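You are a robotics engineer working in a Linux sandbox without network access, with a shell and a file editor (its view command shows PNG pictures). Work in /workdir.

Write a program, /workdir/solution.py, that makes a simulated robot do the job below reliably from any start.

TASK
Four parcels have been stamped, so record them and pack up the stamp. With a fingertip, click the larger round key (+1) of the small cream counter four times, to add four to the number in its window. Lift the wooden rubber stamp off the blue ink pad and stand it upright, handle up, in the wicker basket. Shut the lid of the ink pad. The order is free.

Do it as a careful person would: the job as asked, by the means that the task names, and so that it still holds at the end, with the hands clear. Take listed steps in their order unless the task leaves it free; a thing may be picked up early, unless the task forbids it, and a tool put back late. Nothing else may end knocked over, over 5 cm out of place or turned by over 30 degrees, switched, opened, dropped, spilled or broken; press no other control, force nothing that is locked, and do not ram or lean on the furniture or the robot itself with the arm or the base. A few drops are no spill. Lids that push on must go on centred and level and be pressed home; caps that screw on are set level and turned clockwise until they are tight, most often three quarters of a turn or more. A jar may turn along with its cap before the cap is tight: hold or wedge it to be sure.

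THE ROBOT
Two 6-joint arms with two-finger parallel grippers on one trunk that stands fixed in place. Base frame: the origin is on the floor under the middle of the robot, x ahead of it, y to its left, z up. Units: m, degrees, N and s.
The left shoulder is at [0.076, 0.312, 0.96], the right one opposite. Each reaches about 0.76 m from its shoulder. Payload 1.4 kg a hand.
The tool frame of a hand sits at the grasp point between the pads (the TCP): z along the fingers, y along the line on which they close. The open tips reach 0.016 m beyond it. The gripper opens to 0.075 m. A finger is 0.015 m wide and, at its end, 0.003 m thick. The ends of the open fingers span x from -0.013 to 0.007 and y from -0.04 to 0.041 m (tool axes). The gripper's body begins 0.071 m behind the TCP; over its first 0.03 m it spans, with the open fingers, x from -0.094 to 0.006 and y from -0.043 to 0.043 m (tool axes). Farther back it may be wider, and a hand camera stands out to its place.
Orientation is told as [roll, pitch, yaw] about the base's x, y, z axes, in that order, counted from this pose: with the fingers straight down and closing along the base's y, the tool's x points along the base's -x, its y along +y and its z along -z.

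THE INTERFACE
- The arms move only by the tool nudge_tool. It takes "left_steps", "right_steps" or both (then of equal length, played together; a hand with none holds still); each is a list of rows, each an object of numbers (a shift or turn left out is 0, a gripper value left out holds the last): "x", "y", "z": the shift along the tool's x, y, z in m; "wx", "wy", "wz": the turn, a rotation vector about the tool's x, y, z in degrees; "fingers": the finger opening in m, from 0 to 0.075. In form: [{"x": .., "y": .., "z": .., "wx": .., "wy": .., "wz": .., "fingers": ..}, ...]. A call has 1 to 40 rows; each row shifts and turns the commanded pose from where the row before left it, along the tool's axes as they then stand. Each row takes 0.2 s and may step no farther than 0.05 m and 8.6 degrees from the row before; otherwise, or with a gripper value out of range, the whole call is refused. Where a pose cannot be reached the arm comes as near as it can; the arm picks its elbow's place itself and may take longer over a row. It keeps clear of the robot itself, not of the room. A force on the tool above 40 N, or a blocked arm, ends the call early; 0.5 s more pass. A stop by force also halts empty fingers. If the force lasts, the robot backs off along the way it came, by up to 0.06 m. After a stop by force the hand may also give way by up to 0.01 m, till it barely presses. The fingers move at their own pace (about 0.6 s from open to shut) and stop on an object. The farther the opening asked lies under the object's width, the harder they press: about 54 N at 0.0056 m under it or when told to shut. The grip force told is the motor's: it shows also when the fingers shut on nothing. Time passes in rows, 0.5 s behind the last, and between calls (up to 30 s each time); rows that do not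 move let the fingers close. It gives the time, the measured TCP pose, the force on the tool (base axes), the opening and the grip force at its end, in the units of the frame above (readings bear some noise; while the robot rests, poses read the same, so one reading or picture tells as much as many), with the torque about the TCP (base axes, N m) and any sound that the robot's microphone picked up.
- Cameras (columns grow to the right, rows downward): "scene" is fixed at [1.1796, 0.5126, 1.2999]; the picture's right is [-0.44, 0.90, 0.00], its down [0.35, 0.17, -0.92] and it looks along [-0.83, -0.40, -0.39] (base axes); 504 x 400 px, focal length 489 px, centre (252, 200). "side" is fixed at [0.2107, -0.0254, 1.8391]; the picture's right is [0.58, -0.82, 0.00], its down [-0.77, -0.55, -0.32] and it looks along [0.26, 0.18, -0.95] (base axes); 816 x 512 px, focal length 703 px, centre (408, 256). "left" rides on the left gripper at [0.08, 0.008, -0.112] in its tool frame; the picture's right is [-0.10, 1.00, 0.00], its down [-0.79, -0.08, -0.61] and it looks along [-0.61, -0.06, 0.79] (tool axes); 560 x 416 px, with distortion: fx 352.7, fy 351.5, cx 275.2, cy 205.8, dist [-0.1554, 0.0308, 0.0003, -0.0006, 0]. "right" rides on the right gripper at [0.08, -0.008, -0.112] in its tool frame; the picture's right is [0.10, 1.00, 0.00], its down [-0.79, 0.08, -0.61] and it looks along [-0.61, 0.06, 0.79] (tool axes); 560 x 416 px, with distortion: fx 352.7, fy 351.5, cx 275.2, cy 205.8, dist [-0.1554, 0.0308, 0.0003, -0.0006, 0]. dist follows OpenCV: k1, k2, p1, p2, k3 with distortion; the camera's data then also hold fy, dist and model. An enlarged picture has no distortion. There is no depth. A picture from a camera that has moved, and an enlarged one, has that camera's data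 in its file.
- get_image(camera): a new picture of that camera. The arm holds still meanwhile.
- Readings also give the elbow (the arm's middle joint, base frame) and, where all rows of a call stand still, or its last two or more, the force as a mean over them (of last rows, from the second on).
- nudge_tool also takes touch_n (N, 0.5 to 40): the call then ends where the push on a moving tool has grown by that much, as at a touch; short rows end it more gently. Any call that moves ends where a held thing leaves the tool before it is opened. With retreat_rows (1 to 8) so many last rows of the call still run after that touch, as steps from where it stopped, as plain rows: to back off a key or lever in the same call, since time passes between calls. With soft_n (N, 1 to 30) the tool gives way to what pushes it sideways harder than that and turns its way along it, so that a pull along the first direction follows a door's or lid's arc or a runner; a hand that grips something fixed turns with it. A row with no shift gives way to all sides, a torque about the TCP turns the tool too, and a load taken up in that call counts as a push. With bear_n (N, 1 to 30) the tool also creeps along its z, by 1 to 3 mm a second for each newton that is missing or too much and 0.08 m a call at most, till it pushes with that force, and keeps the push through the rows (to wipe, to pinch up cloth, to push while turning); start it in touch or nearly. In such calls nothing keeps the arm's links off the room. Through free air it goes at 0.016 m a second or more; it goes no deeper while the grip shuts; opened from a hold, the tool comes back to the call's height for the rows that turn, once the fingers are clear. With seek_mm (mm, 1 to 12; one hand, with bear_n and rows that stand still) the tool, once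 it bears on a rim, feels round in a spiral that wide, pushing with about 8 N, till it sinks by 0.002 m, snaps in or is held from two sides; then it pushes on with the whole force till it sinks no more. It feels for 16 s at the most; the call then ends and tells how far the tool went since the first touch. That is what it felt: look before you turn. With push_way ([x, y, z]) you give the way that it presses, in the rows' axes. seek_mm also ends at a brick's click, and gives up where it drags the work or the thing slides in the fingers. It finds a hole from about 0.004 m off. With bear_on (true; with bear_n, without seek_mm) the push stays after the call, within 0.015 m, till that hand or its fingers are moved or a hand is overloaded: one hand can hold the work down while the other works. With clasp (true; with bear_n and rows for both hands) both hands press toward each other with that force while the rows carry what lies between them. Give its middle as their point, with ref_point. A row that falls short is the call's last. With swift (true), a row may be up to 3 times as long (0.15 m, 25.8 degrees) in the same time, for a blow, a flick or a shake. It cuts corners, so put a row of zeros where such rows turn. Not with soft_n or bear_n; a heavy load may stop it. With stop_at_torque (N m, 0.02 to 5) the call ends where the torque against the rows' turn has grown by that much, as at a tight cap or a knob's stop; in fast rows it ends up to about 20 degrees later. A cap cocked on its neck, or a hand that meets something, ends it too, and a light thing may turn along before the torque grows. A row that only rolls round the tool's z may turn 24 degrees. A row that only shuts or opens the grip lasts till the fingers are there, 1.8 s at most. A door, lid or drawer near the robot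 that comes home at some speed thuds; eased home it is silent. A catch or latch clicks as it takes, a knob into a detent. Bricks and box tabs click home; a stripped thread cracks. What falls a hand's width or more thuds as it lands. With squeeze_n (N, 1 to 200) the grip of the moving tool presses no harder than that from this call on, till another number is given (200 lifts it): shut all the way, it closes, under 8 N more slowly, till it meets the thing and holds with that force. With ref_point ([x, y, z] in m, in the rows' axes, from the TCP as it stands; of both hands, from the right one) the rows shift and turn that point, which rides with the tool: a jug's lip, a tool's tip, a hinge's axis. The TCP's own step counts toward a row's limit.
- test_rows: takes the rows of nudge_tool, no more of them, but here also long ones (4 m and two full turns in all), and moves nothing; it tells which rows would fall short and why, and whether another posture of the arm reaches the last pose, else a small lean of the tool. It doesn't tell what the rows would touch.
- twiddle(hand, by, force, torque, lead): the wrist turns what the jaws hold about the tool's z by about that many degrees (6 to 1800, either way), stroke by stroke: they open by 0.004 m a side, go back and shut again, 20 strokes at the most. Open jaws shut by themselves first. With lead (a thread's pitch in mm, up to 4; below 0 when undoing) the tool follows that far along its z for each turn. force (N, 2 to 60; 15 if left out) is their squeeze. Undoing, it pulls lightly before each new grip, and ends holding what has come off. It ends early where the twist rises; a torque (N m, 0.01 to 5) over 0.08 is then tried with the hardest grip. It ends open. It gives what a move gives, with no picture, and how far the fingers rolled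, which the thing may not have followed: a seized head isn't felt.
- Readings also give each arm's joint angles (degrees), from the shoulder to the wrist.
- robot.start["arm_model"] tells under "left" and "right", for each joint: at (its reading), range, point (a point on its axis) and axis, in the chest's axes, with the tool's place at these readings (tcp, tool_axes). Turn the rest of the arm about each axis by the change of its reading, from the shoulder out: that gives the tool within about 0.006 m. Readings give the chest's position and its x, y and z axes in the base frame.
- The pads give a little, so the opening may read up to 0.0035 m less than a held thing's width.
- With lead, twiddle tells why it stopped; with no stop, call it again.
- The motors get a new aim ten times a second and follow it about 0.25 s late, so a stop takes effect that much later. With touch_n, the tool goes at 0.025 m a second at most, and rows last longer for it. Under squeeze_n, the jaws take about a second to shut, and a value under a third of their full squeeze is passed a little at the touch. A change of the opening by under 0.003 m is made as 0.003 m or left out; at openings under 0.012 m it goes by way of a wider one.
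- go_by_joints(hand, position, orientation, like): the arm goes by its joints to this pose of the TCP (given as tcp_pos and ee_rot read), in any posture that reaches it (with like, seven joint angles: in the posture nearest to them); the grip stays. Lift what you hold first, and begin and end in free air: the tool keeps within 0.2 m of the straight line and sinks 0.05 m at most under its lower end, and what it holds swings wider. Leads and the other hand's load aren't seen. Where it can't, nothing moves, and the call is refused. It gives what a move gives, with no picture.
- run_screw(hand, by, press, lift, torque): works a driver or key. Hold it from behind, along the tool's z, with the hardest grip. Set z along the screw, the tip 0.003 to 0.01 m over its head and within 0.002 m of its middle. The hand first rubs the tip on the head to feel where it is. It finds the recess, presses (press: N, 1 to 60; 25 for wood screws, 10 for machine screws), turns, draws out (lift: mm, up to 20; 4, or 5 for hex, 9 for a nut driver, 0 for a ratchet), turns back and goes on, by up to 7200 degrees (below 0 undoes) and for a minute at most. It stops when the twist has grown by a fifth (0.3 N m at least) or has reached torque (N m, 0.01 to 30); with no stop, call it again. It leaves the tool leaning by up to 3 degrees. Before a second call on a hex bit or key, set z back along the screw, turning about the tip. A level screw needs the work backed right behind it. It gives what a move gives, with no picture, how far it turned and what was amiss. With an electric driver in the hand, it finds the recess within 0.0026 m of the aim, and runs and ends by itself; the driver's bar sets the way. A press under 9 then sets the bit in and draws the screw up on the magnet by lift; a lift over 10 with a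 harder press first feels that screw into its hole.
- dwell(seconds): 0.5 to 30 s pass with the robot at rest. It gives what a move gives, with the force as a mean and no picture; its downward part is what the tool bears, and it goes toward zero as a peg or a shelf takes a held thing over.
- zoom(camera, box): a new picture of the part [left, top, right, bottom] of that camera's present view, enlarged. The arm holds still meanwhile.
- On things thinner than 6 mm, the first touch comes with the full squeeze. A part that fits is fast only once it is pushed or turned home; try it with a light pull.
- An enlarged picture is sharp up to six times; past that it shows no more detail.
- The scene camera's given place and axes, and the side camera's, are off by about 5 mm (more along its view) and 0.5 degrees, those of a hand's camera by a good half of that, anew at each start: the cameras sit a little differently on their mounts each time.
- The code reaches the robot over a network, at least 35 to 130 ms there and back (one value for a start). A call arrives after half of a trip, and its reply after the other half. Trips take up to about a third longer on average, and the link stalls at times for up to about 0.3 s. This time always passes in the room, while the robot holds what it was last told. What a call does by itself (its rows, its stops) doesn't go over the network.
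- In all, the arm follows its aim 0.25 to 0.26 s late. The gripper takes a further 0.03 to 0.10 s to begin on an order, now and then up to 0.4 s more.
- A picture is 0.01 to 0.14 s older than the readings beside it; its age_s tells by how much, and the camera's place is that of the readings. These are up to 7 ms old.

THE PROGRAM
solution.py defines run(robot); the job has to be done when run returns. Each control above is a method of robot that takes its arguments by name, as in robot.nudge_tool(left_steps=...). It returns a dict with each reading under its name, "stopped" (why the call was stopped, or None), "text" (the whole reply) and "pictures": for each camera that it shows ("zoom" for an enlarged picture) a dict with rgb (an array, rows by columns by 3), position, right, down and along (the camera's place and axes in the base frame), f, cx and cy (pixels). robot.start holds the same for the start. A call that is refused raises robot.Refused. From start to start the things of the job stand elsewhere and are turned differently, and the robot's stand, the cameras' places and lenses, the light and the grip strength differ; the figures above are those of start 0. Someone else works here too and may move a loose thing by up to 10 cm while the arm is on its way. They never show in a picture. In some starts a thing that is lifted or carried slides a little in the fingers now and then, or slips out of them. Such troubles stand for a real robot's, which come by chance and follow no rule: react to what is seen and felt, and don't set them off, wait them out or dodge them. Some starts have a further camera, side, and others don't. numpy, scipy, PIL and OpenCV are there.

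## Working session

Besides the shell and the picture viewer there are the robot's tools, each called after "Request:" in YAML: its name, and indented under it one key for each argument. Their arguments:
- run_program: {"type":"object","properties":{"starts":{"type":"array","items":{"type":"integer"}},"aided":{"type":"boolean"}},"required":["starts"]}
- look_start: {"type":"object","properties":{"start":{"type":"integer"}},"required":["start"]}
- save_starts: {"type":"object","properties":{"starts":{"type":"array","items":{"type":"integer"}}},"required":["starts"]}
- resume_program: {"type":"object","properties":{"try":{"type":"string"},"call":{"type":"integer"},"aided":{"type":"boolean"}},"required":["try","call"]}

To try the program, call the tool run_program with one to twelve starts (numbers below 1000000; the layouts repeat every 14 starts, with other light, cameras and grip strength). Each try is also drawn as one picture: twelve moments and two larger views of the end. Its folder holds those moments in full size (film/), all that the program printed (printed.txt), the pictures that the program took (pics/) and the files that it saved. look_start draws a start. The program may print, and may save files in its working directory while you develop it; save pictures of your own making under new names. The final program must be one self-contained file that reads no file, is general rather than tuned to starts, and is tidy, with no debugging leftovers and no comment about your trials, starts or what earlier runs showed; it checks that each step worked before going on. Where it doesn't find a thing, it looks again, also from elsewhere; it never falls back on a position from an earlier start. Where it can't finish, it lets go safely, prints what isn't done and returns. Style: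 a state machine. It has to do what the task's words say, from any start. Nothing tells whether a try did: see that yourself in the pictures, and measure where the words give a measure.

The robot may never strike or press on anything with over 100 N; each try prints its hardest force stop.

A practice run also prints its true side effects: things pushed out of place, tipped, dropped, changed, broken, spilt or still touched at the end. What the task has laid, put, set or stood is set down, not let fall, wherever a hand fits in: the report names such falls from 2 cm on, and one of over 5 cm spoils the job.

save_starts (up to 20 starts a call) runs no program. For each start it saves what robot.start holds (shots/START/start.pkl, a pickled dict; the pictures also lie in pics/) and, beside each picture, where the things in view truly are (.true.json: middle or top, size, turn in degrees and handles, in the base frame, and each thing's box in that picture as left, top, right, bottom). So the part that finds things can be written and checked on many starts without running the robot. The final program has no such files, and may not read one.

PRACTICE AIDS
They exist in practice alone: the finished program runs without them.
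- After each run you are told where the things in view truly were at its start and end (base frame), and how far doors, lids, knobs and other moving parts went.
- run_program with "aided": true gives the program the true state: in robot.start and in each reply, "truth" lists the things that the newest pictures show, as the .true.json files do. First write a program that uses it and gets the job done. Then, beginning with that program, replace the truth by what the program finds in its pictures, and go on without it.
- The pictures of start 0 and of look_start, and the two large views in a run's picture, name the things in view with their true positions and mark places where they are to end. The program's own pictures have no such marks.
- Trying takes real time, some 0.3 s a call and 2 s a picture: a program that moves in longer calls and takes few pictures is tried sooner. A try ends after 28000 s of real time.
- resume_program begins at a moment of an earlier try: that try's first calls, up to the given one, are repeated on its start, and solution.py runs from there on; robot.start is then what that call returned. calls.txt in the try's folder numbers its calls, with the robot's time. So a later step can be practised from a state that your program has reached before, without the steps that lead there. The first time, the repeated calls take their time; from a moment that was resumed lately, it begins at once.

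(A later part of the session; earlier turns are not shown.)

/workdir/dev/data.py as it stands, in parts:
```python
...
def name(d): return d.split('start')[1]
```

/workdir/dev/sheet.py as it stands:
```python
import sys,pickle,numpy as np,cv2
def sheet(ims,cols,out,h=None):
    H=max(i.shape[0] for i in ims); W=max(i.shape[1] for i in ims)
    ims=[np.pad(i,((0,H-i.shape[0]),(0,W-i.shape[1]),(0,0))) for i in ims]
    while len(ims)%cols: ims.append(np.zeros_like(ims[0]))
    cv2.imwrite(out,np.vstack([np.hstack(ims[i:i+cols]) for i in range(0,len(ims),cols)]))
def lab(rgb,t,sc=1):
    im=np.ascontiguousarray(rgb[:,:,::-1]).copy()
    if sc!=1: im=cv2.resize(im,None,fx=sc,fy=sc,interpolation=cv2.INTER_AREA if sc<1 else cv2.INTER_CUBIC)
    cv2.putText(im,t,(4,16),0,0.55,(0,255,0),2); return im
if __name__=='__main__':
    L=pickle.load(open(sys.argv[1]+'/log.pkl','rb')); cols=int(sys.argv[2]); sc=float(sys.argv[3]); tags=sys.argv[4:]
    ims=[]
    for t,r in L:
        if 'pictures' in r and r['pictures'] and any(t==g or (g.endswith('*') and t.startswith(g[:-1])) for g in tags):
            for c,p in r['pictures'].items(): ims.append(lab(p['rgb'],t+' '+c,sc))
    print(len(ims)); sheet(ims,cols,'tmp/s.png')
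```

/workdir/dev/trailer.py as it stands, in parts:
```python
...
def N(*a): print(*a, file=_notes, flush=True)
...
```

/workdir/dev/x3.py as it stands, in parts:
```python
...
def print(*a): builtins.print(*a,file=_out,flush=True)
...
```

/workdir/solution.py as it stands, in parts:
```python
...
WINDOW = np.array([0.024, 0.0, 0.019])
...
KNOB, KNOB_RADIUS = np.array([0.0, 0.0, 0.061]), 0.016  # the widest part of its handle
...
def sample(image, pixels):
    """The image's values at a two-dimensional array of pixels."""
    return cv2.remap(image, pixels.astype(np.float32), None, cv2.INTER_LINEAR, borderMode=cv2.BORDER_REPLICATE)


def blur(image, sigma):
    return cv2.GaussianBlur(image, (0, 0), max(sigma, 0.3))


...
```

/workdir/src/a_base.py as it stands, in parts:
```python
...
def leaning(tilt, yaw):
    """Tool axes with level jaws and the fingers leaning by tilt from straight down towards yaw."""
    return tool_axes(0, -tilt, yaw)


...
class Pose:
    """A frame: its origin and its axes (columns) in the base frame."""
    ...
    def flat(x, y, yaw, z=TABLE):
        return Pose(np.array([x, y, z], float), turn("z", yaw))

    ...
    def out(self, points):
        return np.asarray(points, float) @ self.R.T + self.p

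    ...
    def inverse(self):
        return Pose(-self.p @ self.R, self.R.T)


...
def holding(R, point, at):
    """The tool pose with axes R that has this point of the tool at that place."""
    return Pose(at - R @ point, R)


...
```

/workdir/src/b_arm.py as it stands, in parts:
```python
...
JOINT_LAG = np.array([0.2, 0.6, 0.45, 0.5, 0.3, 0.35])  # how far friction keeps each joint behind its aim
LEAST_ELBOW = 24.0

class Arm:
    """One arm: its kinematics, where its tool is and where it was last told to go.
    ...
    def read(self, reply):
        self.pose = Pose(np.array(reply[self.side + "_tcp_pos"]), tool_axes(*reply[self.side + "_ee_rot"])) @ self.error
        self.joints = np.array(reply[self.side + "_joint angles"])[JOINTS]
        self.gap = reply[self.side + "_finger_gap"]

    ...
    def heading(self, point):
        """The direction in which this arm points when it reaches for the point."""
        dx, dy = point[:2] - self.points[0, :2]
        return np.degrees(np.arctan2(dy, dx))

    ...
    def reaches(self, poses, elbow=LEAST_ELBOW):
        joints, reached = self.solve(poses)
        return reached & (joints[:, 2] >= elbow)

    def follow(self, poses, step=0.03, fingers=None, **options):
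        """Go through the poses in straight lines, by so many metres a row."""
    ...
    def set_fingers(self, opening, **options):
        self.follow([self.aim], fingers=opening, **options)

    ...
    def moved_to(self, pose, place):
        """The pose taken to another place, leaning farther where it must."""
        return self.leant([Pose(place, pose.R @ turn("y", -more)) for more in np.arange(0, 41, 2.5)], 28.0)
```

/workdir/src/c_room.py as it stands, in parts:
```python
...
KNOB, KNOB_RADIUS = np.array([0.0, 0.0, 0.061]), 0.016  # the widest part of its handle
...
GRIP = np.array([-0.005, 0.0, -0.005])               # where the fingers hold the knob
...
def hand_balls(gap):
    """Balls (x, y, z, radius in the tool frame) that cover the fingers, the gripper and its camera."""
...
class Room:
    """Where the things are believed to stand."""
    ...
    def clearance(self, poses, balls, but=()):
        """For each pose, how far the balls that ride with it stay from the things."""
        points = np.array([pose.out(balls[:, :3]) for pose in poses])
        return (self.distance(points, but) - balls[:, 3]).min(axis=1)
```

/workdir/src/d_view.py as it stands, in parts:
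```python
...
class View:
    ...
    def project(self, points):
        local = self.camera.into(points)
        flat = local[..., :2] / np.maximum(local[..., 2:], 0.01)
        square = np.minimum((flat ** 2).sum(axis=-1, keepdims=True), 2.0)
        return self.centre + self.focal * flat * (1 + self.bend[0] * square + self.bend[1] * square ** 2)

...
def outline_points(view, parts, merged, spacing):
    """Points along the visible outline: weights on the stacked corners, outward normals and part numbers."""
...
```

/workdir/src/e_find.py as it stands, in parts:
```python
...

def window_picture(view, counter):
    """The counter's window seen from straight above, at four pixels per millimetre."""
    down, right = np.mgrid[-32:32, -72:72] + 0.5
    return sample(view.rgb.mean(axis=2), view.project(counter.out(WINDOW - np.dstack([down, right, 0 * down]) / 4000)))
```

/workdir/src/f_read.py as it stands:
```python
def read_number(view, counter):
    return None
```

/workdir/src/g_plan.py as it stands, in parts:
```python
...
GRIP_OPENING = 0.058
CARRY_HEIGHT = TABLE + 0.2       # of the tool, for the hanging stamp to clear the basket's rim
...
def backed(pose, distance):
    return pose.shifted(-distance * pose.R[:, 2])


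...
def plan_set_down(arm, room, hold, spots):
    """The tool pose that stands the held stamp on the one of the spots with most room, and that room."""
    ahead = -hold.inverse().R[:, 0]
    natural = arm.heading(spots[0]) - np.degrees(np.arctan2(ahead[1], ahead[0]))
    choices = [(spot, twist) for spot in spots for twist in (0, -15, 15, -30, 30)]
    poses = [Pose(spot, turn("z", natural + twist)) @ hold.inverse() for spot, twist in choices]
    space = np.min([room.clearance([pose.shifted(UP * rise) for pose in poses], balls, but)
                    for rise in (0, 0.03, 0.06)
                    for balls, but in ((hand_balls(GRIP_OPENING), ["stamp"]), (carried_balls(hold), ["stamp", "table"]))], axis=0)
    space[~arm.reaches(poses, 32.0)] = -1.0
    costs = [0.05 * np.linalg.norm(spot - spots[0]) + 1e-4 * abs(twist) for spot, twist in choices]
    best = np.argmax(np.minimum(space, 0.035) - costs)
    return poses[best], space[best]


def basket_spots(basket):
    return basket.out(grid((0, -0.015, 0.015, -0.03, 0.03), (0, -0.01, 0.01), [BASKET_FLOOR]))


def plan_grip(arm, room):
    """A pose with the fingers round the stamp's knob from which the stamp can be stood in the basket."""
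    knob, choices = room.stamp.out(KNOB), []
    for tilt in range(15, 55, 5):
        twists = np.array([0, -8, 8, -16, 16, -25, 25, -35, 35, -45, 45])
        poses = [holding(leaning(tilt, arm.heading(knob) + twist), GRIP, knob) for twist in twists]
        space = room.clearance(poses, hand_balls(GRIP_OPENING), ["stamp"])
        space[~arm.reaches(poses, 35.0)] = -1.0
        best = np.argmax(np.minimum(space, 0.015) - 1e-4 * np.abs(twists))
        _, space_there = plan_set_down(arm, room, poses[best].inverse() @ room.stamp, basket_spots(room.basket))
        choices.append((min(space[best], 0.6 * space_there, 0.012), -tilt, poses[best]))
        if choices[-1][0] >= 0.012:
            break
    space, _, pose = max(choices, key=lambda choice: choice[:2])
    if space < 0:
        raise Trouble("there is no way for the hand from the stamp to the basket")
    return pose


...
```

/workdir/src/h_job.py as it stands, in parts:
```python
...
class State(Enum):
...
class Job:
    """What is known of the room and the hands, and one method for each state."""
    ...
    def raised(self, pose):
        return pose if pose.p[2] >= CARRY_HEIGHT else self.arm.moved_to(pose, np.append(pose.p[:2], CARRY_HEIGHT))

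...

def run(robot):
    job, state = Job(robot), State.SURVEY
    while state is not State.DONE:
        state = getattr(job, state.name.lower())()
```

```bash
cd /workdir && cut -c1-190 runs/008_start0/notes.txt | head -70; cut -c1-190 runs/008_start5/notes.txt; cat runs/008_start0/printed.txt | head; head -20 runs/008_start0/calls.txt
```

```text
SURVEY call 0 t 0 cpu 1.0
  glance ('counter', [553.0, 193.0], 0) ('pad', [580.0, 31.0], 0) ('basket', [576.0, -182.0], 98)
FIND_STAMP call 2 t 8.7 cpu 3.9
  4 r basket sup 0.89 [ 587.3 -182.8  780. ] yaw 94  err [-0.  0. -0.] [ 0.8 -1.  -0.3] 
  6 r basket sup 0.89 [ 584.9 -184.5  780. ] yaw 94  err [ 0. -0.  0.] [ 0.9 -0.8 -0.4] 
  8 r pad sup 0.94 [585.5  32.4 780. ] yaw -1 lid 106.1 err [0.1 0.  0.2] [-0.2  0.3  0.3] 
  10 r pad sup 0.91 [583.2  31.9 780. ] yaw -2 lid 105.5 err [0.5 0.  0.9] [-0.4  0.7  0.4] 
  10 r stamp sup 0.84 [589.1  34.  792. ] yaw -2  err [0.2 0.  0.3] [-0.3 -0.3  0.3] grip-knob [  16.6    1.1 -114.9]
GRIP_STAMP call 10 t 17.4 cpu 5.2
  12 r stamp sup 0.81 [586.1  34.5 792. ] yaw -1  err [0.8 0.  0.9] [ 0.1  1.1 -0.1] grip-knob [ 10.3  -3.4 -41. ]
  18 r stamp sup 0.74 [583.3  33.8 792. ] yaw -2  err [ 1.4 -0.   1.5] [ 0.4  0.9 -0.4] grip-knob [ 2.2 -0.6  3.1]
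  22 r stamp sup 0.74 [584.2  32.4 792. ] yaw -2  err [1.4 0.  1.5] [ 0.6  0.8 -0.5] grip-knob [-0.1  1.  -0. ]
   TRUE rubber stamp [0.545, 0.007, 0.948] -89.0 2 
CARRY_STAMP call 24 t 33.9 cpu 7.2
   TRUE rubber stamp [0.498, -0.203, 1.015] -99.0 23 
  26 r basket sup 0.82 [ 584.7 -184.7  780. ] yaw 95  err [1.3 0.  1.4] [ 1.  -0.9 -0.7] 
  26 hold knob [-4.7 -1.4 -6.9] axis [-42.1  -1.4 -38.9] gap 0.0297 sups []
   TRUE rubber stamp [0.588, -0.186, 0.954] -102.0 2 
   in_hand failed
  28 hold knob [-4.7 -1.4 -6.9] axis [-42.1  -1.4 -38.9] gap 0.0297 sups []
SET_STAMP call 28 t 40.6 cpu 8.4
   TRUE rubber stamp [0.589, -0.186, 0.901] -102.0 0 
   TRUE rubber stamp [0.588, -0.187, 0.843] -102.0 1 
   TRUE rubber stamp [0.591, -0.186, 0.845] -102.0 1 
   in_hand failed
  32 hold knob [-4.7 -1.4 -6.9] axis [-42.1  -1.4 -38.9] gap 0.0297 sups [0.87]
   TRUE rubber stamp [0.59, -0.185, 0.827] -102.0 1 
CHECK_STAMP call 36 t 51.7 cpu 9.1
  38 r stamp sup 0.87 [ 598.3 -183.1  788. ] yaw -14  err [ 0.5 -0.  -1. ] [-0.5 -1.  -0.2] grip-knob [   2.4    4.  -113. ]
CHECK_LID call 38 t 54.8 cpu 9.4
  41 l pad sup 0.99 [581.   25.8 780. ] yaw -0 lid 106.1 err [0.1 0.  0.3] [-0.7  1.6  0.3] 
SHUT_LID call 41 t 64.1 cpu 9.8
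   TRUE lid of the ink pad [0.577, 0.034, 0.795] None None -0.0
   TRUE ink pad [0.577, 0.034, 0.786] -89.0 0 
CHECK_LID call 47 t 86.1 cpu 15.2
  49 l pad sup 0.88 [595.1  35.3 780. ] yaw 0 lid 1.2 err [0.3 0.  0.7] [-3.6 -1.3  1.8] 
READ_COUNTER call 49 t 89.3 cpu 15.5
  51 l counter sup 0.80 [558.8 202.3 780. ] yaw -1  err [0.7 0.1 1.9] [-1.6  1.6  1.1] tip-key [-53.9  -5.8 183.1]
  53 l counter sup 0.97 [561.  203.5 780. ] yaw -1  err [0.7 0.1 1.9] [-1.6  1.2  1.1] tip-key [-9.3 -7.  96.3]
  55 l counter sup 0.98 [561.3 202.9 780. ] yaw -1  err [0.8 0.1 2. ] [-1.5  1.1  1.1] tip-key [-7.9 -5.5 83.2]
CLICK_KEY call 55 t 94.4 cpu 16.4
  60 l counter sup 0.93 [559.4 202.4 780. ] yaw -1  err [0.7 0.1 1.7] [-2.   1.7  1.2] tip-key [ 0.3  1.5 12.6]
READ_COUNTER call 61 t 102.4 cpu 16.9
  63 l counter sup 0.99 [561.  200.6 780. ] yaw -1  err [0.9 0.1 2.3] [-1.8  1.1  1.1] tip-key [-5.7  0.3 72.8]
CLICK_KEY call 63 t 103.6 cpu 17.3
  66 l counter sup 0.93 [559.1 201.6 780. ] yaw -1  err [0.6 0.  0.8] [-2.   1.6  1.2] tip-key [ 1.   0.2 14.5]
READ_COUNTER call 67 t 109.2 cpu 17.6
  69 l counter sup 0.98 [560.6 200.6 780. ] yaw -1  err [0.9 0.1 2.2] [-1.7  1.   1.1] tip-key [-5.6  0.3 70.7]
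CLICK_KEY call 69 t 110.4 cpu 17.9
  75 l counter sup 0.94 [558.8 200.9 780. ] yaw -1  err [0.7 0.  1.2] [-2.   1.7  1.1] tip-key [ 1.2  0.1 13.4]
READ_COUNTER call 76 t 118.5 cpu 18.3
  78 l counter sup 0.99 [560.8 200.  780. ] yaw -1  err [1.1 0.1 2.4] [-1.7  1.   1.1] tip-key [-5.7 -0.6 73.3]
CLICK_KEY call 78 t 119.7 cpu 18.7
  81 l counter sup 0.93 [559.  201.6 780. ] yaw -1  err [0.8 0.  1. ] [-2.   1.7  1.1] tip-key [ 1.  -1.1 13.2]
READ_COUNTER call 82 t 125.7 cpu 19.1
  84 l counter sup 0.98 [560.1 200.7 780. ] yaw -1  err [1.1 0.1 2.1] [-1.8  1.   1.1] tip-key [-5.3 -0.2 71.9]
CLICK_KEY call 84 t 127.0 cpu 19.5
  87 l counter sup 0.94 [558.1 202.2 780. ] yaw -1  err [0.8 0.  0.7] [-2.   1.6  1.1] tip-key [ 1.8 -0.5 14.3]
READ_COUNTER call 88 t 132.5 cpu 19.8
  90 l counter sup 0.98 [558.9 201.4 780. ] yaw -1  err [1.3 0.1 2.5] [-1.8  1.1  1. ] tip-key [-3.1 -0.5 71.6]
CLICK_KEY call 90 t 133.9 cpu 20.2
  95 l counter sup 0.94 [557.2 202.5 780. ] yaw -1  err [1. 0. 1.] [-2.1  1.6  1.1] tip-key [ 2.6 -0.2 14.7]
READ_COUNTER call 96 t 142.0 cpu 20.7
  98 l counter sup 0.99 [559.  201.1 780. ] yaw -1  err [1.4 0.1 2.5] [-1.9  1.1  1. ] tip-key [-5.4  0.9 71.3]
CLICK_KEY call 98 t 143.2 cpu 21.0
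  100 l counter sup 0.94 [557.2 201.6 780. ] yaw -1  err [ 1.  -0.   0.7] [-2.1  1.5  1.1] tip-key [ 0.7  0.8 16.8]
READ_COUNTER call 101 t 148.6 cpu 21.4
  103 l counter sup 0.99 [558.3 201.1 780. ] yaw -1  err [1.4 0.  2.1] [-1.7  1.   1. ] tip-key [-4.6 -0.7 71.6]
CLICK_KEY call 103 t 149.8 cpu 21.7
  105 l counter sup 0.93 [556.8 203.1 780. ] yaw -1  err [ 1.  -0.   0.3] [-2.1  1.6  1. ] tip-key [ 0.6 -1.2 16.5]
SURVEY call 0 t 0 cpu 1.0
  glance ('counter', [519.0, 200.0], 0) ('pad', [457.0, 29.0], 0) ('basket', [443.0, -178.0], 90)
FIND_STAMP call 2 t 9.0 cpu 3.9
  4 r basket sup 0.88 [ 440.4 -172.6  780. ] yaw 86  err [-0.  -0.  -0.1] [-0.3 -4.1  0.1] 
  6 r basket sup 0.82 [ 440.2 -174.4  780. ] yaw 85  err [ 0. -0. -0.] [-0.3 -4.2  0.1] 
  8 r pad sup 0.97 [459.8  20.9 780. ] yaw -3 lid 104.1 err [-0.  0. -0.] [ 1.5 -3.1 -0.5] 
  10 r pad sup 0.94 [457.6  22.3 780. ] yaw -4 lid 104.3 err [ 0.1 -0.   0.3] [ 1.1 -2.8 -0.4] 
  10 r stamp sup 0.93 [460.1  25.  792. ] yaw -5  err [-0.4  0.  -2.1] [ 0.9 -3.4 -0.4] grip-knob [   9.    -0.8 -110.3]
GRIP_STAMP call 10 t 17.2 cpu 5.5
  12 r stamp sup 0.92 [457.8  27.6 792. ] yaw -4  err [-0.5  0.  -2.7] [ 0.8 -3.6 -0.3] grip-knob [ -3.4  -1.6 -58.4]
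  18 r stamp sup 0.88 [454.5  30.2 792. ] yaw -3  err [-0.4  0.  -2.2] [ 0.4 -3.3 -0.2] grip-knob [-0.4 -3.5  0.5]
  24 r stamp sup 0.88 [454.8  30.2 792. ] yaw -3  err [-0.4  0.  -1.9] [ 0.1 -3.3 -0.2] grip-knob [3.2 0.3 1.3]
  28 r stamp sup 0.88 [454.5  30.1 792. ] yaw -4  err [-0.4  0.  -2.2] [ 0.2 -3.3 -0.2] grip-knob [-0.2  0.1  1.2]
   TRUE rubber stamp [0.42, 0.005, 0.959] -90.0 2 
CARRY_STAMP call 30 t 36.8 cpu 7.2
   TRUE rubber stamp [0.388, -0.187, 1.028] -111.0 1 
  32 r basket sup 0.84 [ 440.2 -179.6  780. ] yaw 85  err [-0.4  0.  -2.2] [ 0.3 -3.6 -0.2] 
  32 hold knob [-6.1  0.6 -8.1] axis [-14.5  -0.1 -55.4] gap 0.0293 sups []
   TRUE rubber stamp [0.433, -0.178, 0.973] -111.0 1 
  34 hold knob [-6.3  0.6 -7.7] axis [-14.5   0.2 -55.4] gap 0.0293 sups []
SET_STAMP call 34 t 41.0 cpu 8.1
   TRUE rubber stamp [0.433, -0.179, 0.903] -111.0 1 
   TRUE rubber stamp [0.431, -0.179, 0.848] -111.0 1 
  37 hold knob [-6.5  0.6 -7.7] axis [-15.1  -0.  -55.3] gap 0.0293 sups [0.94]
   TRUE rubber stamp [0.432, -0.179, 0.828] -111.0 1 
CHECK_STAMP call 41 t 50.8 cpu 8.8
  43 r stamp sup 0.93 [ 443.1 -178.7  788. ] yaw -26  err [-0.8  0.  -4.1] [ 0.2 -4.2 -0.2] grip-knob [   2.7    0.9 -103.8]
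CHECK_LID call 43 t 52.2 cpu 9.1
  TROUBLE a pose lies out of the right hand's reach []
Traceback (most recent call last):
  File "solution.py", line 1292, in run
    try: _run(_P[0])
         ~~~~^^^^^^^
  File "solution.py", line 1237, in run
    state = getattr(job, state.name.lower())()
  File "solution.py", line 1284, in g
    try: return f(s)
                ~^^^
  File "solution.py", line 1168, in check_lid
    self.examine("pad")
    ~~~~~~~~~~~~^^^^^^^
  File "solution.py", line 1065, in examine
    view = inspected() if name in self.confirmed else None
           ~~~~~~~~~^^
  File "solution.py", line 1062, in inspected
    self.use(nearest_arm(self.middle(name)))
    ~~~~~~~~^^^^^^^^^^^^^^^^^^^^^^^^^^^^^^^^
  File "solution.py", line 957, in use
    self.rest()
    ~~~~~~~~~^^
  File "solution.py", line 962, in rest
    self.travel(Pose(np.array([0.28, side * 0.38, TABLE + 0.25]), leaning(5, side * 15)))
    ~~~~~~~~~~~^^^^^^^^^^^^^^^^^^^^^^^^^^^^^^^^^^^^^^^^^^^^^^^^^^^^^^^^^^^^^^^^^^^^^^^^^^
  File "solution.py", line 970, in travel
    path = arm.swing(arm.aim, goal)
  File "solution.py", line 250, in swing
    raise Trouble(f"a pose lies out of the {self.side} hand's reach")
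<run_path>.Trouble: a pose lies out of the right hand's reach

END call 43 t 52.2 cpu 9.1
1 5.1 s nudge_tool
2 8.7 s nudge_tool
3 11.9 s nudge_tool
4 12.0 s get_image
5 13.2 s nudge_tool
6 13.3 s get_image
7 16.0 s nudge_tool
8 16.1 s get_image
9 17.4 s nudge_tool
10 17.4 s get_image
11 20.9 s nudge_tool
12 20.9 s get_image
13 22.9 s nudge_tool
14 23.6 s nudge_tool
15 24.5 s nudge_tool
16 25.3 s nudge_tool
17 26.0 s nudge_tool
18 26.1 s get_image
19 27.2 s nudge_tool
20 28.1 s nudge_tool
```

View /workdir/runs/008_start0/film.png

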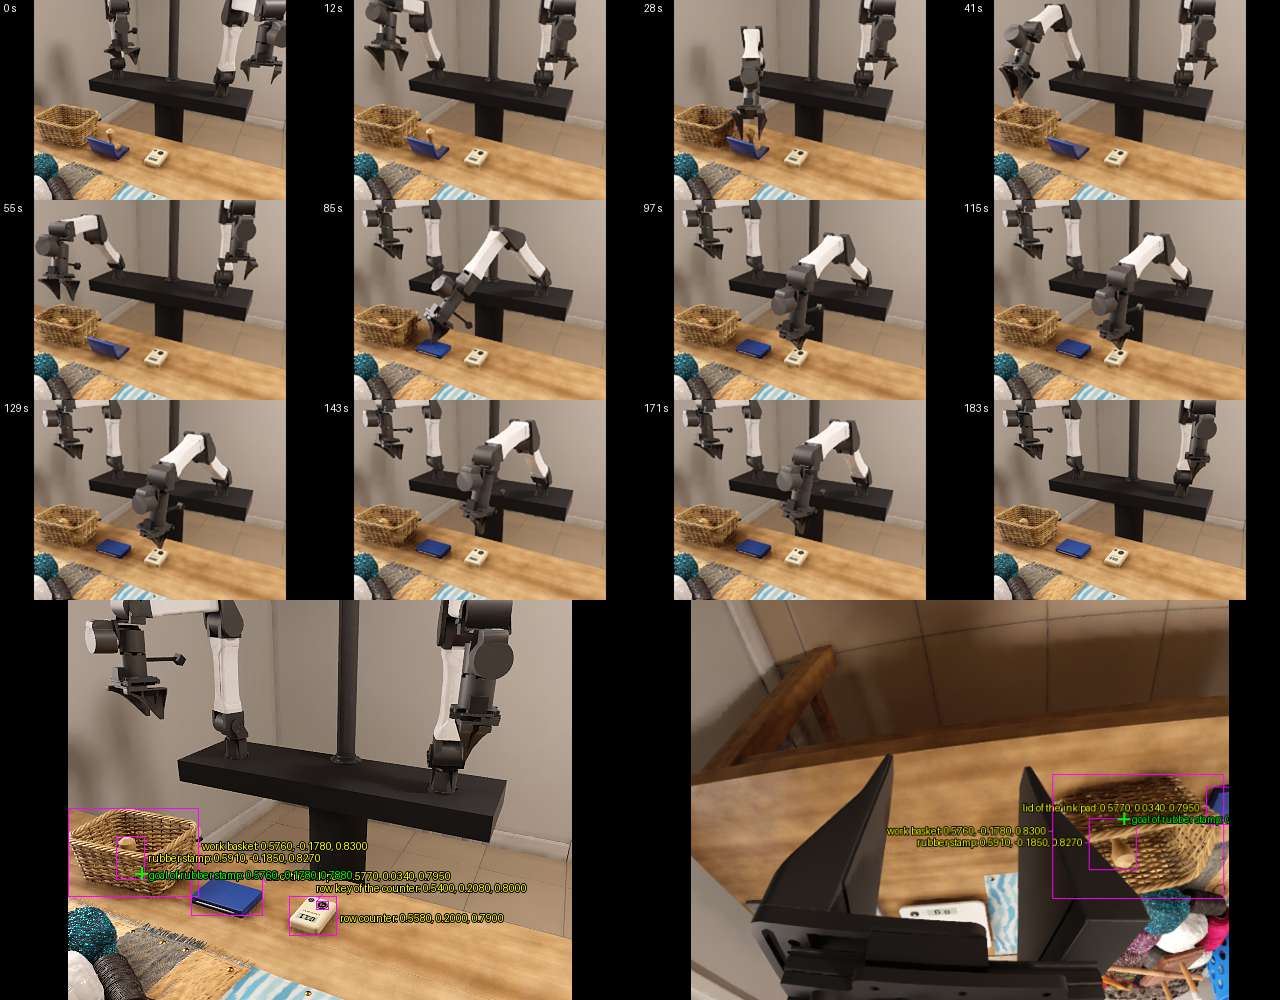

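```bash
cd /workdir && cat > dev/env.py <<'E'
import sys,glob,time,json,pickle,os; sys.path.insert(0,'dev')
for f in sorted(glob.glob('src/*.py')): exec(compile(open(f).read(),f,'exec'))
from sheet import sheet,lab
from multiprocessing import Pool
cv2.setNumThreads(1)
np.set_printoptions(precision=2,suppress=True,linewidth=170)
def draw(im,view,parts,col=(0,255,0),merged=True,sc=1):
    w,n,_=outline_points(view,parts,merged,3)
    if len(w)==0: return
    for p in view.project(w@np.vstack(parts)): cv2.circle(im,tuple(int(v) for v in ((p+.5)*sc-.5)*16),10,col,-1,cv2.LINE_AA,4)
def truth(r):
    T=r['T']; o=T['ink pad']; pad=Pose.flat(*o['centre'][:2],o['yaw']+90)
    o=T['rubber stamp']; st=Pose.flat(*o['centre'][:2],o['yaw']+90,o['centre'][2]-.039)
    o=T['work basket']; b=Pose.flat(*o['centre'][:2],o['yaw'])
    k=T['row key of the counter']['centre']; c=Pose.flat(k[0]+.018,k[1]-.008,0)
    return Room(c,pad,T['lid of the ink pad']['now'],st,b)
SHOTS=sorted(glob.glob('shots/*'),key=lambda d:int(d.split('/')[1]))
def shot(d):
    s=pickle.load(open(d+'/start.pkl','rb')); T={}
    for f in glob.glob(d+'/pics/*.true.json'):
        for o in json.load(open(f))['things']:
            if 'centre' in o: T[o['name']]=o
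    s['T']=T; return s
def u8(v): return v.rgb.astype(np.uint8)
def load(d):
    L=pickle.load(open(d+'/log.pkl','rb'))
    for k,kw,r in L[1:]:
        for p in r['pictures'].values(): p['rgb']=cv2.imdecode(p['rgb'],1)
    return L
class Replay:
    class Refused(Exception): pass
    def __init__(s,L): s.L=L; s.start=L[0][2]; s.n=0
    def __getattr__(s,k):
        def call(**kw):
            s.n+=1; return s.L[s.n][2]
        return call
E
cat > dev/calls.py <<'E'
# python3 dev/calls.py RUN cols scale n n n ... (or a-b) -> tmp/s.png of the pictures at those calls
import sys,pickle,cv2; sys.path.insert(0,'dev')
from sheet import sheet,lab
L=pickle.load(open(sys.argv[1]+'/log.pkl','rb')); ns=[]
for a in sys.argv[4:]: ns+= list(range(int(a.split('-')[0]),int(a.split('-')[1])+1)) if '-' in a else [int(a)]
ims=[lab(p['rgb'] if n==0 else cv2.imdecode(p['rgb'],1),f'{n} {c}',float(sys.argv[3])) for n in ns if n<len(L) for c,p in L[n][2]['pictures'].items()]
sheet(ims,int(sys.argv[2]),'tmp/s.png'); print(len(ims))
E
python3 - <<'E'
import pickle,numpy as np,cv2
W=pickle.load(open('runs/008_start0/windows.pkl','rb'))
im=np.vstack([np.hstack(W[i:i+4]) for i in (0,4,8)]); cv2.imwrite('tmp/w.png',cv2.resize(im,None,fx=2,fy=2,interpolation=cv2.INTER_CUBIC))
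s=pickle.load(open('shots/5/start.pkl','rb')); print(s['arm_model']['right']['range'], s['arm_model']['right']['at'])
E
python3 dev/calls.py runs/008_start0 4 0.6 4 6 10 12 22 26 28 32 38 41 42-50 53 55 60
```

```text
[[-148.0, 173.0], [-88.0, 118.0], [0.0, 0.0], [2.0, 175.0], [-88.0, 88.0], [2.0, 178.0], [-118.0, 118.0]] [42.11, 13.73, 0.0, 78.52, 87.6, 90.43, 41.94]
15[ WARN:0@0.028] global loadsave.cpp:1063 imwrite_ Unsupported depth image for selected encoder is fallbacked to CV_8U.
```

View /workdir/tmp/w.png

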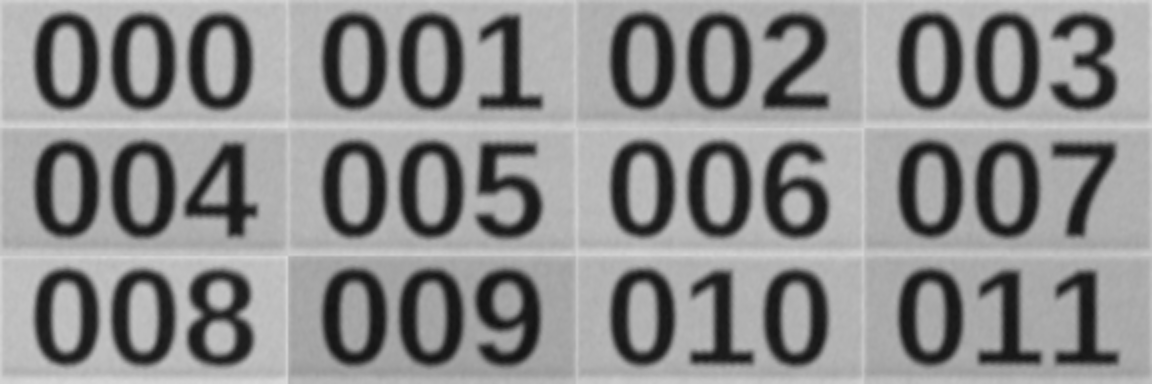

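View /workdir/tmp/s.png

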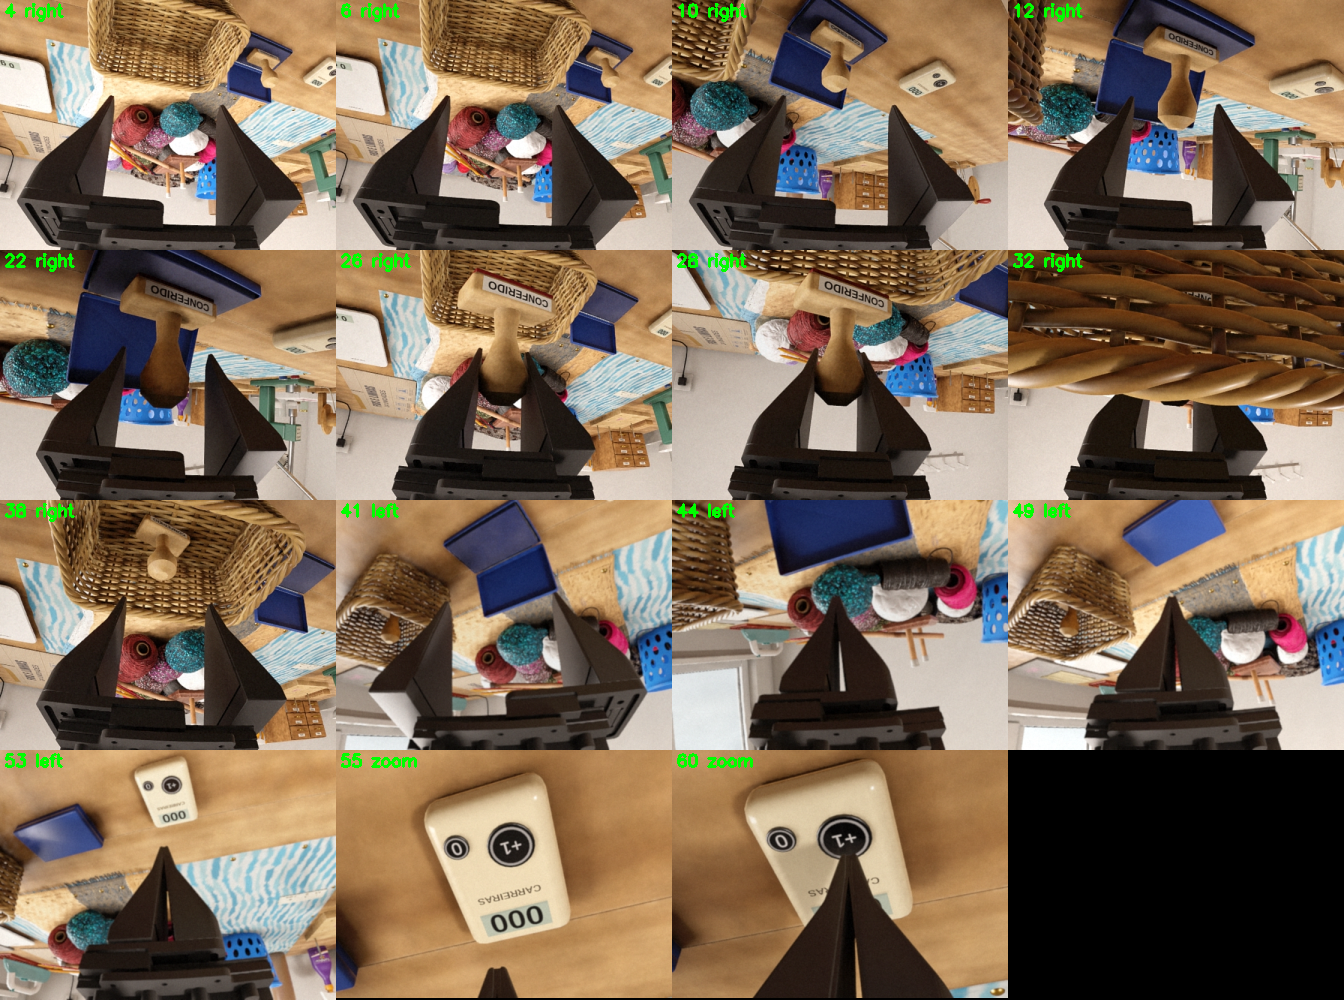

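```bash
cd /workdir && export OMP_NUM_THREADS=1 OPENBLAS_NUM_THREADS=1 && cat > dev/d1.py <<'E'
exec(open('dev/env.py').read())
W=pickle.load(open('runs/008_start0/windows.pkl','rb'))
rows=['']*12
for d in range(10):
    w=W[d]; a=(np.percentile(w,80)-w)/(np.percentile(w,80)-np.percentile(w,3)); a=np.clip(a,0,1)
    # align on the first two zeros
    z=a[2:60,12:92]; ys,xs=np.mgrid[2:60,12:92]; z=z*(z>.3); cx=(z*xs).sum()/z.sum(); cy=(z*ys).sum()/z.sum()
    c=cv2.getRectSubPix(a.astype(np.float32),(36,48),(cx+57.4,cy)); print(d,round(cx,1),round(cy,1))
    t=cv2.resize(c,(9,12),interpolation=cv2.INTER_AREA)
    for i in range(12): rows[i]+=''.join('.+#'[int(round(min(v*1.1,1)*2))] for v in t[i])+' '
print('\n'.join(r.rstrip() for r in rows))
E
python3 dev/d1.py
cat > dev/p1.py <<'E'
exec(open('dev/env.py').read())
class Rb:
    def __init__(s,st): s.start=st
def job(d):
    s=shot(d); R=truth(s); arm=Arm(Rb(s),'right'); knob=R.stamp.out(KNOB); out=[]
    for tilt in range(10,55,5):
        tw=np.array([0,-8,8,-16,16,-25,25,-35,35,-45,45])
        poses=[holding(leaning(tilt,arm.heading(knob)+t),GRIP,knob) for t in tw]
        sp=R.clearance(poses,hand_balls(GRIP_OPENING),['stamp']); sp[~arm.reaches(poses,35.)]=-1
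        b=np.argmax(np.minimum(sp,.015)-1e-4*abs(tw))
        _,th=plan_set_down(arm,R,poses[b].inverse()@R.stamp,basket_spots(R.basket))
        out.append('%3s/%-3s'%tuple('x' if v<-.5 else '%.0f'%(v*1000) for v in(sp[b],th)))
    return f'{d[6:]:3} pad {R.pad.p[:2]} b {R.basket.p[:2]} {R.basket.yaw:4.0f} '+' '.join(out)
if __name__=='__main__':
    with Pool(2) as p:
        for r in p.imap(job,SHOTS[:14]): print(r)
E
python3 dev/p1.py
```

```text
0 51.9 30.2
1 52.0 30.1
2 51.9 30.1
3 51.9 30.1
4 52.0 30.1
5 52.1 30.1
6 52.0 30.0
7 52.0 30.0
8 52.0 30.1
9 51.9 30.1
..+###+.. ...+++... ..+###+.. ..+###+.. .....+++. .+++++++. ..++##+.. +++++++++ ..+###+.. ..+###+..
.+##+##+. .+####... .+##+##+. .###+##+. ....+##+. .###++++. .+##+##+. +#######+ .##+++##. .###+##+.
.##+..##. .#++##... +##...##+ +##...##+ ...+###+. .##...... .##+..++. ......##+ +##...##+ +##..+##.
+##...##+ .+..##... .++...##+ ......##+ ...#++#+. .##...... +##...... .....+#+. +##...##+ +#+...##+
+##...+#+ ....##... .....+##. .....+##. ..+#.+#+. .##++++.. +#+.+++.. .....##.. .+#+.+##. +#+...+#+
+##...+#+ ....##... .....##+. ...+##+.. .+#+.+#+. +######+. +######+. ....+#+.. ..#####.. +##+.+##+
+##...+#+ ....##... ...+##+.. ...++##+. .#+..+#+. .+++.+##+ +##+.+##+ ...+##... .+#+++#+. .+##+###+
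+##...+#+ ....##... ..+##+... ......##+ +#+..+#+. ......+#+ +##...+#+ ...+#+... +##...+#+ ..+++++#+
.##...##+ ....##... .+##+.... .+....+#+ ######### ......+#+ +##...+#+ ...##.... +#+...+#+ ......+#+
.##+..##. ....##... .##+..... +##...##+ +++++###+ +#+...##+ .##+..##+ ..+##.... +##...+#+ .++..+##.
.+##+##+. .+++##+++ +#######+ .##++###+ .....+#+. .###+###. .+##++##. ..+#+.... .##+++##+ .##++##+.
..+###+.. .+######+ +#######+ .++####+. .....+#+. .++###++. ..+###++. ..+#+.... .++####+. .++###+..
0   pad [0.58 0.03] b [ 0.58 -0.18]   96   x/x     x/25    x/29    x/25    x/25   21/23   20/18   19/15   19/14 
1   pad [ 0.43 -0.12] b [ 0.41 -0.36]   74  29/24   28/27   27/29   25/27   24/27   23/23   22/18   22/17   21/14 
2   pad [ 0.43 -0.1 ] b [ 0.44 -0.36] -143  28/22   27/27   26/29   25/29   24/24   23/19   22/19   21/18   20/13 
3   pad [0.51 0.03] b [ 0.46 -0.18] -152   x/17    x/20    x/18   21/17   21/11   20/12   19/12   18/10   17/6  
4   pad [0.48 0.03] b [ 0.56 -0.19]    2   x/16    x/19   22/18   21/15   20/11   19/10   18/9    17/9    17/5  
5   pad [0.45 0.03] b [ 0.43 -0.17]   90  22/22   22/26   21/26   20/26   17/22   21/24   20/19   19/16   19/14 
6   pad [ 0.48 -0.08] b [ 0.54 -0.36]  150  28/16   27/19   26/18   25/18   24/15   23/10   22/9    21/9    21/8  
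7   pad [ 0.43 -0.02] b [ 0.43 -0.33]   94  24/23   23/23   22/28   21/25   20/23   19/23   18/19   18/14   17/13 
8   pad [ 0.48 -0.12] b [ 0.51 -0.51]  110  31/21   30/22   28/22   27/22   26/22   25/19   24/14   23/12   22/12 
9   pad [ 0.51 -0.02] b [ 0.51 -0.27]  -61   x/25   25/25   24/25   23/25   22/25   21/24   20/19   20/15   19/14 
10  pad [0.48 0.07] b [ 0.51 -0.3 ]   42   x/20    x/26    x/26   20/26   19/22   18/17   17/16   17/16   16/11 
11  pad [0.53 0.05] b [ 0.63 -0.21]  -80   x/x     x/x     x/x     x/26   20/24   19/22   19/21   18/16   17/12 
12  pad [0.53 0.01] b [ 0.6  -0.29]  124   x/12    x/22    x/22   23/22   22/22   21/22   20/20   19/15   18/12 
13  pad [ 0.43 -0.02] b [ 0.55 -0.4 ] -127  24/23   23/24   22/28   21/23   20/25   19/21   19/18   18/15   17/13 
```

```bash
cd /workdir && export OMP_NUM_THREADS=1 OPENBLAS_NUM_THREADS=1 && python3 dev/d1.py | tail -12 > tmp/digits.txt && python3 - <<'E'
art=open('tmp/digits.txt').read()
p='src/e_find.py'; s=open(p).read()
i=s.index('def window_picture'); s=s[:i]; open(p,'w').write(s)
open('src/f_read.py','w').write('''# ---------------------------------------------------------------- reading the counter

DIGIT_PITCH = 0.0096
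DIGIT_FACES = """
'''+art+'''"""
DIGITS = [cv2.resize(np.float32([[".+#".index(mark) for mark in row.split()[digit]] for row in DIGIT_FACES.strip().splitlines()]),
                     (36, 48), interpolation=cv2.INTER_CUBIC) for digit in range(10)]


def read_digit(view, counter, place):
    """The digit so many places to the right of the window's middle, or None if it is not clear."""
    down, right = (np.mgrid[-32:32, -24:24] + 0.5) / 4000
    points = counter.out(WINDOW - np.dstack([down, right + place * DIGIT_PITCH, 0 * down]))
    ink = -sample(view.rgb.mean(axis=2), view.project(points))
    matches = np.array([cv2.matchTemplate(ink, face, cv2.TM_CCOEFF_NORMED).max() for face in DIGITS])
    second, best = np.sort(matches)[-2:]
    return int(matches.argmax()) if best > 0.8 and best - second > 0.03 else None


def read_number(view, counter):
    digits = [read_digit(view, counter, place) for place in (-1, 0, 1)]
    return None if None in digits else 100 * digits[0] + 10 * digits[1] + digits[2]


''')
p='src/b_arm.py'; s=open(p).read()
s=s.replace("LEAST_ELBOW = 24.0","LEAST_ELBOW = 18.0")
s=s.replace("np.arange(0, 41, 2.5)], 28.0)","np.arange(0, 41, 2.5)], 25.0)")
open(p,'w').write(s)
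p='src/g_plan.py'; s=open(p).read()
s=s.replace("space[~arm.reaches(poses, 32.0)] = -1.0","space[~arm.reaches(poses, 28.0)] = -1.0").replace("space[~arm.reaches(poses, 35.0)] = -1.0","space[~arm.reaches(poses, 30.0)] = -1.0")
s=s.replace("0.6 * space_there","0.8 * space_there")
open(p,'w').write(s)
p='src/h_job.py'; s=open(p).read()
s=s.replace("leaning(5, side * 15)","leaning(15, side * 15)")
i=s.index('def run(robot)')
s=s[:i].rstrip()+'''

    # ---- getting out of trouble

    def back_off(self):
        """Draw the hand back from whatever it was at; it keeps the stamp only if it holds it well."""
        arm = self.arm
        if self.hold is not None and arm.gap < KNOB_RADIUS / 2:
            self.hold = None
        if self.hold is None and 0.005 < arm.gap < GRIP_OPENING - 0.002:
            arm.set_fingers(GRIP_OPENING)
        if arm.pose.p[2] < CARRY_HEIGHT - 0.01:
            clear = arm.aim if self.hold is not None else arm.moved_to(arm.aim, backed(arm.aim, 0.03).p)
            arm.follow([clear, self.raised(clear)], step=0.02)


PARTS = {
    "stand the stamp in the basket": (State.FIND_STAMP, State.GRIP_STAMP, State.CARRY_STAMP, State.SET_STAMP, State.CHECK_STAMP),
    "shut the lid of the ink pad": (State.CHECK_LID, State.SHUT_LID),
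    "add four to the counter": (State.READ_COUNTER, State.CLICK_KEY),
}


def run(robot):
    job, state = Job(robot), State.SURVEY
    troubles = 0
    while state is not State.DONE:
        try:
            state = getattr(job, state.name.lower())()
        except Trouble as trouble:
            print(f"{state.name}: {trouble}")
            troubles += 1
            job.back_off()
            if troubles > 3:
                return
            state = State.CARRY_STAMP if job.hold is not None else next(states[0] for states in PARTS.values() if state in states)
'''
open(p,'w').write(s)
E
cat >> dev/trailer.py <<'E'
_rn = read_number
def read_number(view, counter):
    n = _rn(view, counter); N('   NUMBER', n); return n
E
cat > dev/d2.py <<'E'
exec(open('dev/env.py').read())
W=pickle.load(open('runs/008_start0/windows.pkl','rb')); rng=np.random.default_rng(0)
for sg,noise,rot,sc in((0,0,0,1),(2,8,0,1),(3,12,0,1),(2,8,4,1),(2,8,0,.94),(2,8,-4,1.06)):
    out=[]
    for d in range(10):
        w=cv2.warpAffine(blur(W[d],sg),cv2.getRotationMatrix2D((110,30),rot,sc),(144,64),borderMode=cv2.BORDER_REPLICATE)+rng.normal(size=(64,144)).astype(np.float32)*noise
        m=np.array([cv2.matchTemplate(-w[:,86:134],f,cv2.TM_CCOEFF_NORMED).max() for f in DIGITS]); out.append('%.2f/%.2f'%(m[d],np.delete(m,d).max()))
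    print(*out)
E
python3 dev/d2.py; cat src/*.py dev/trailer.py > solution.py
```

```text
0.94/0.70 0.96/0.60 0.94/0.62 0.94/0.72 0.96/0.54 0.93/0.74 0.94/0.74 0.96/0.51 0.93/0.73 0.93/0.72
0.94/0.69 0.94/0.58 0.94/0.61 0.93/0.69 0.95/0.53 0.93/0.74 0.93/0.74 0.95/0.53 0.92/0.74 0.93/0.72
0.90/0.65 0.89/0.54 0.88/0.59 0.87/0.63 0.90/0.51 0.89/0.70 0.88/0.69 0.90/0.51 0.86/0.72 0.87/0.67
0.93/0.69 0.93/0.58 0.92/0.62 0.92/0.67 0.93/0.51 0.91/0.75 0.93/0.72 0.92/0.50 0.90/0.76 0.92/0.71
0.88/0.65 0.90/0.51 0.89/0.59 0.86/0.63 0.93/0.52 0.89/0.75 0.87/0.70 0.93/0.50 0.84/0.74 0.84/0.69
0.89/0.65 0.92/0.58 0.87/0.56 0.89/0.64 0.93/0.53 0.91/0.66 0.89/0.76 0.92/0.56 0.88/0.65 0.90/0.68
```

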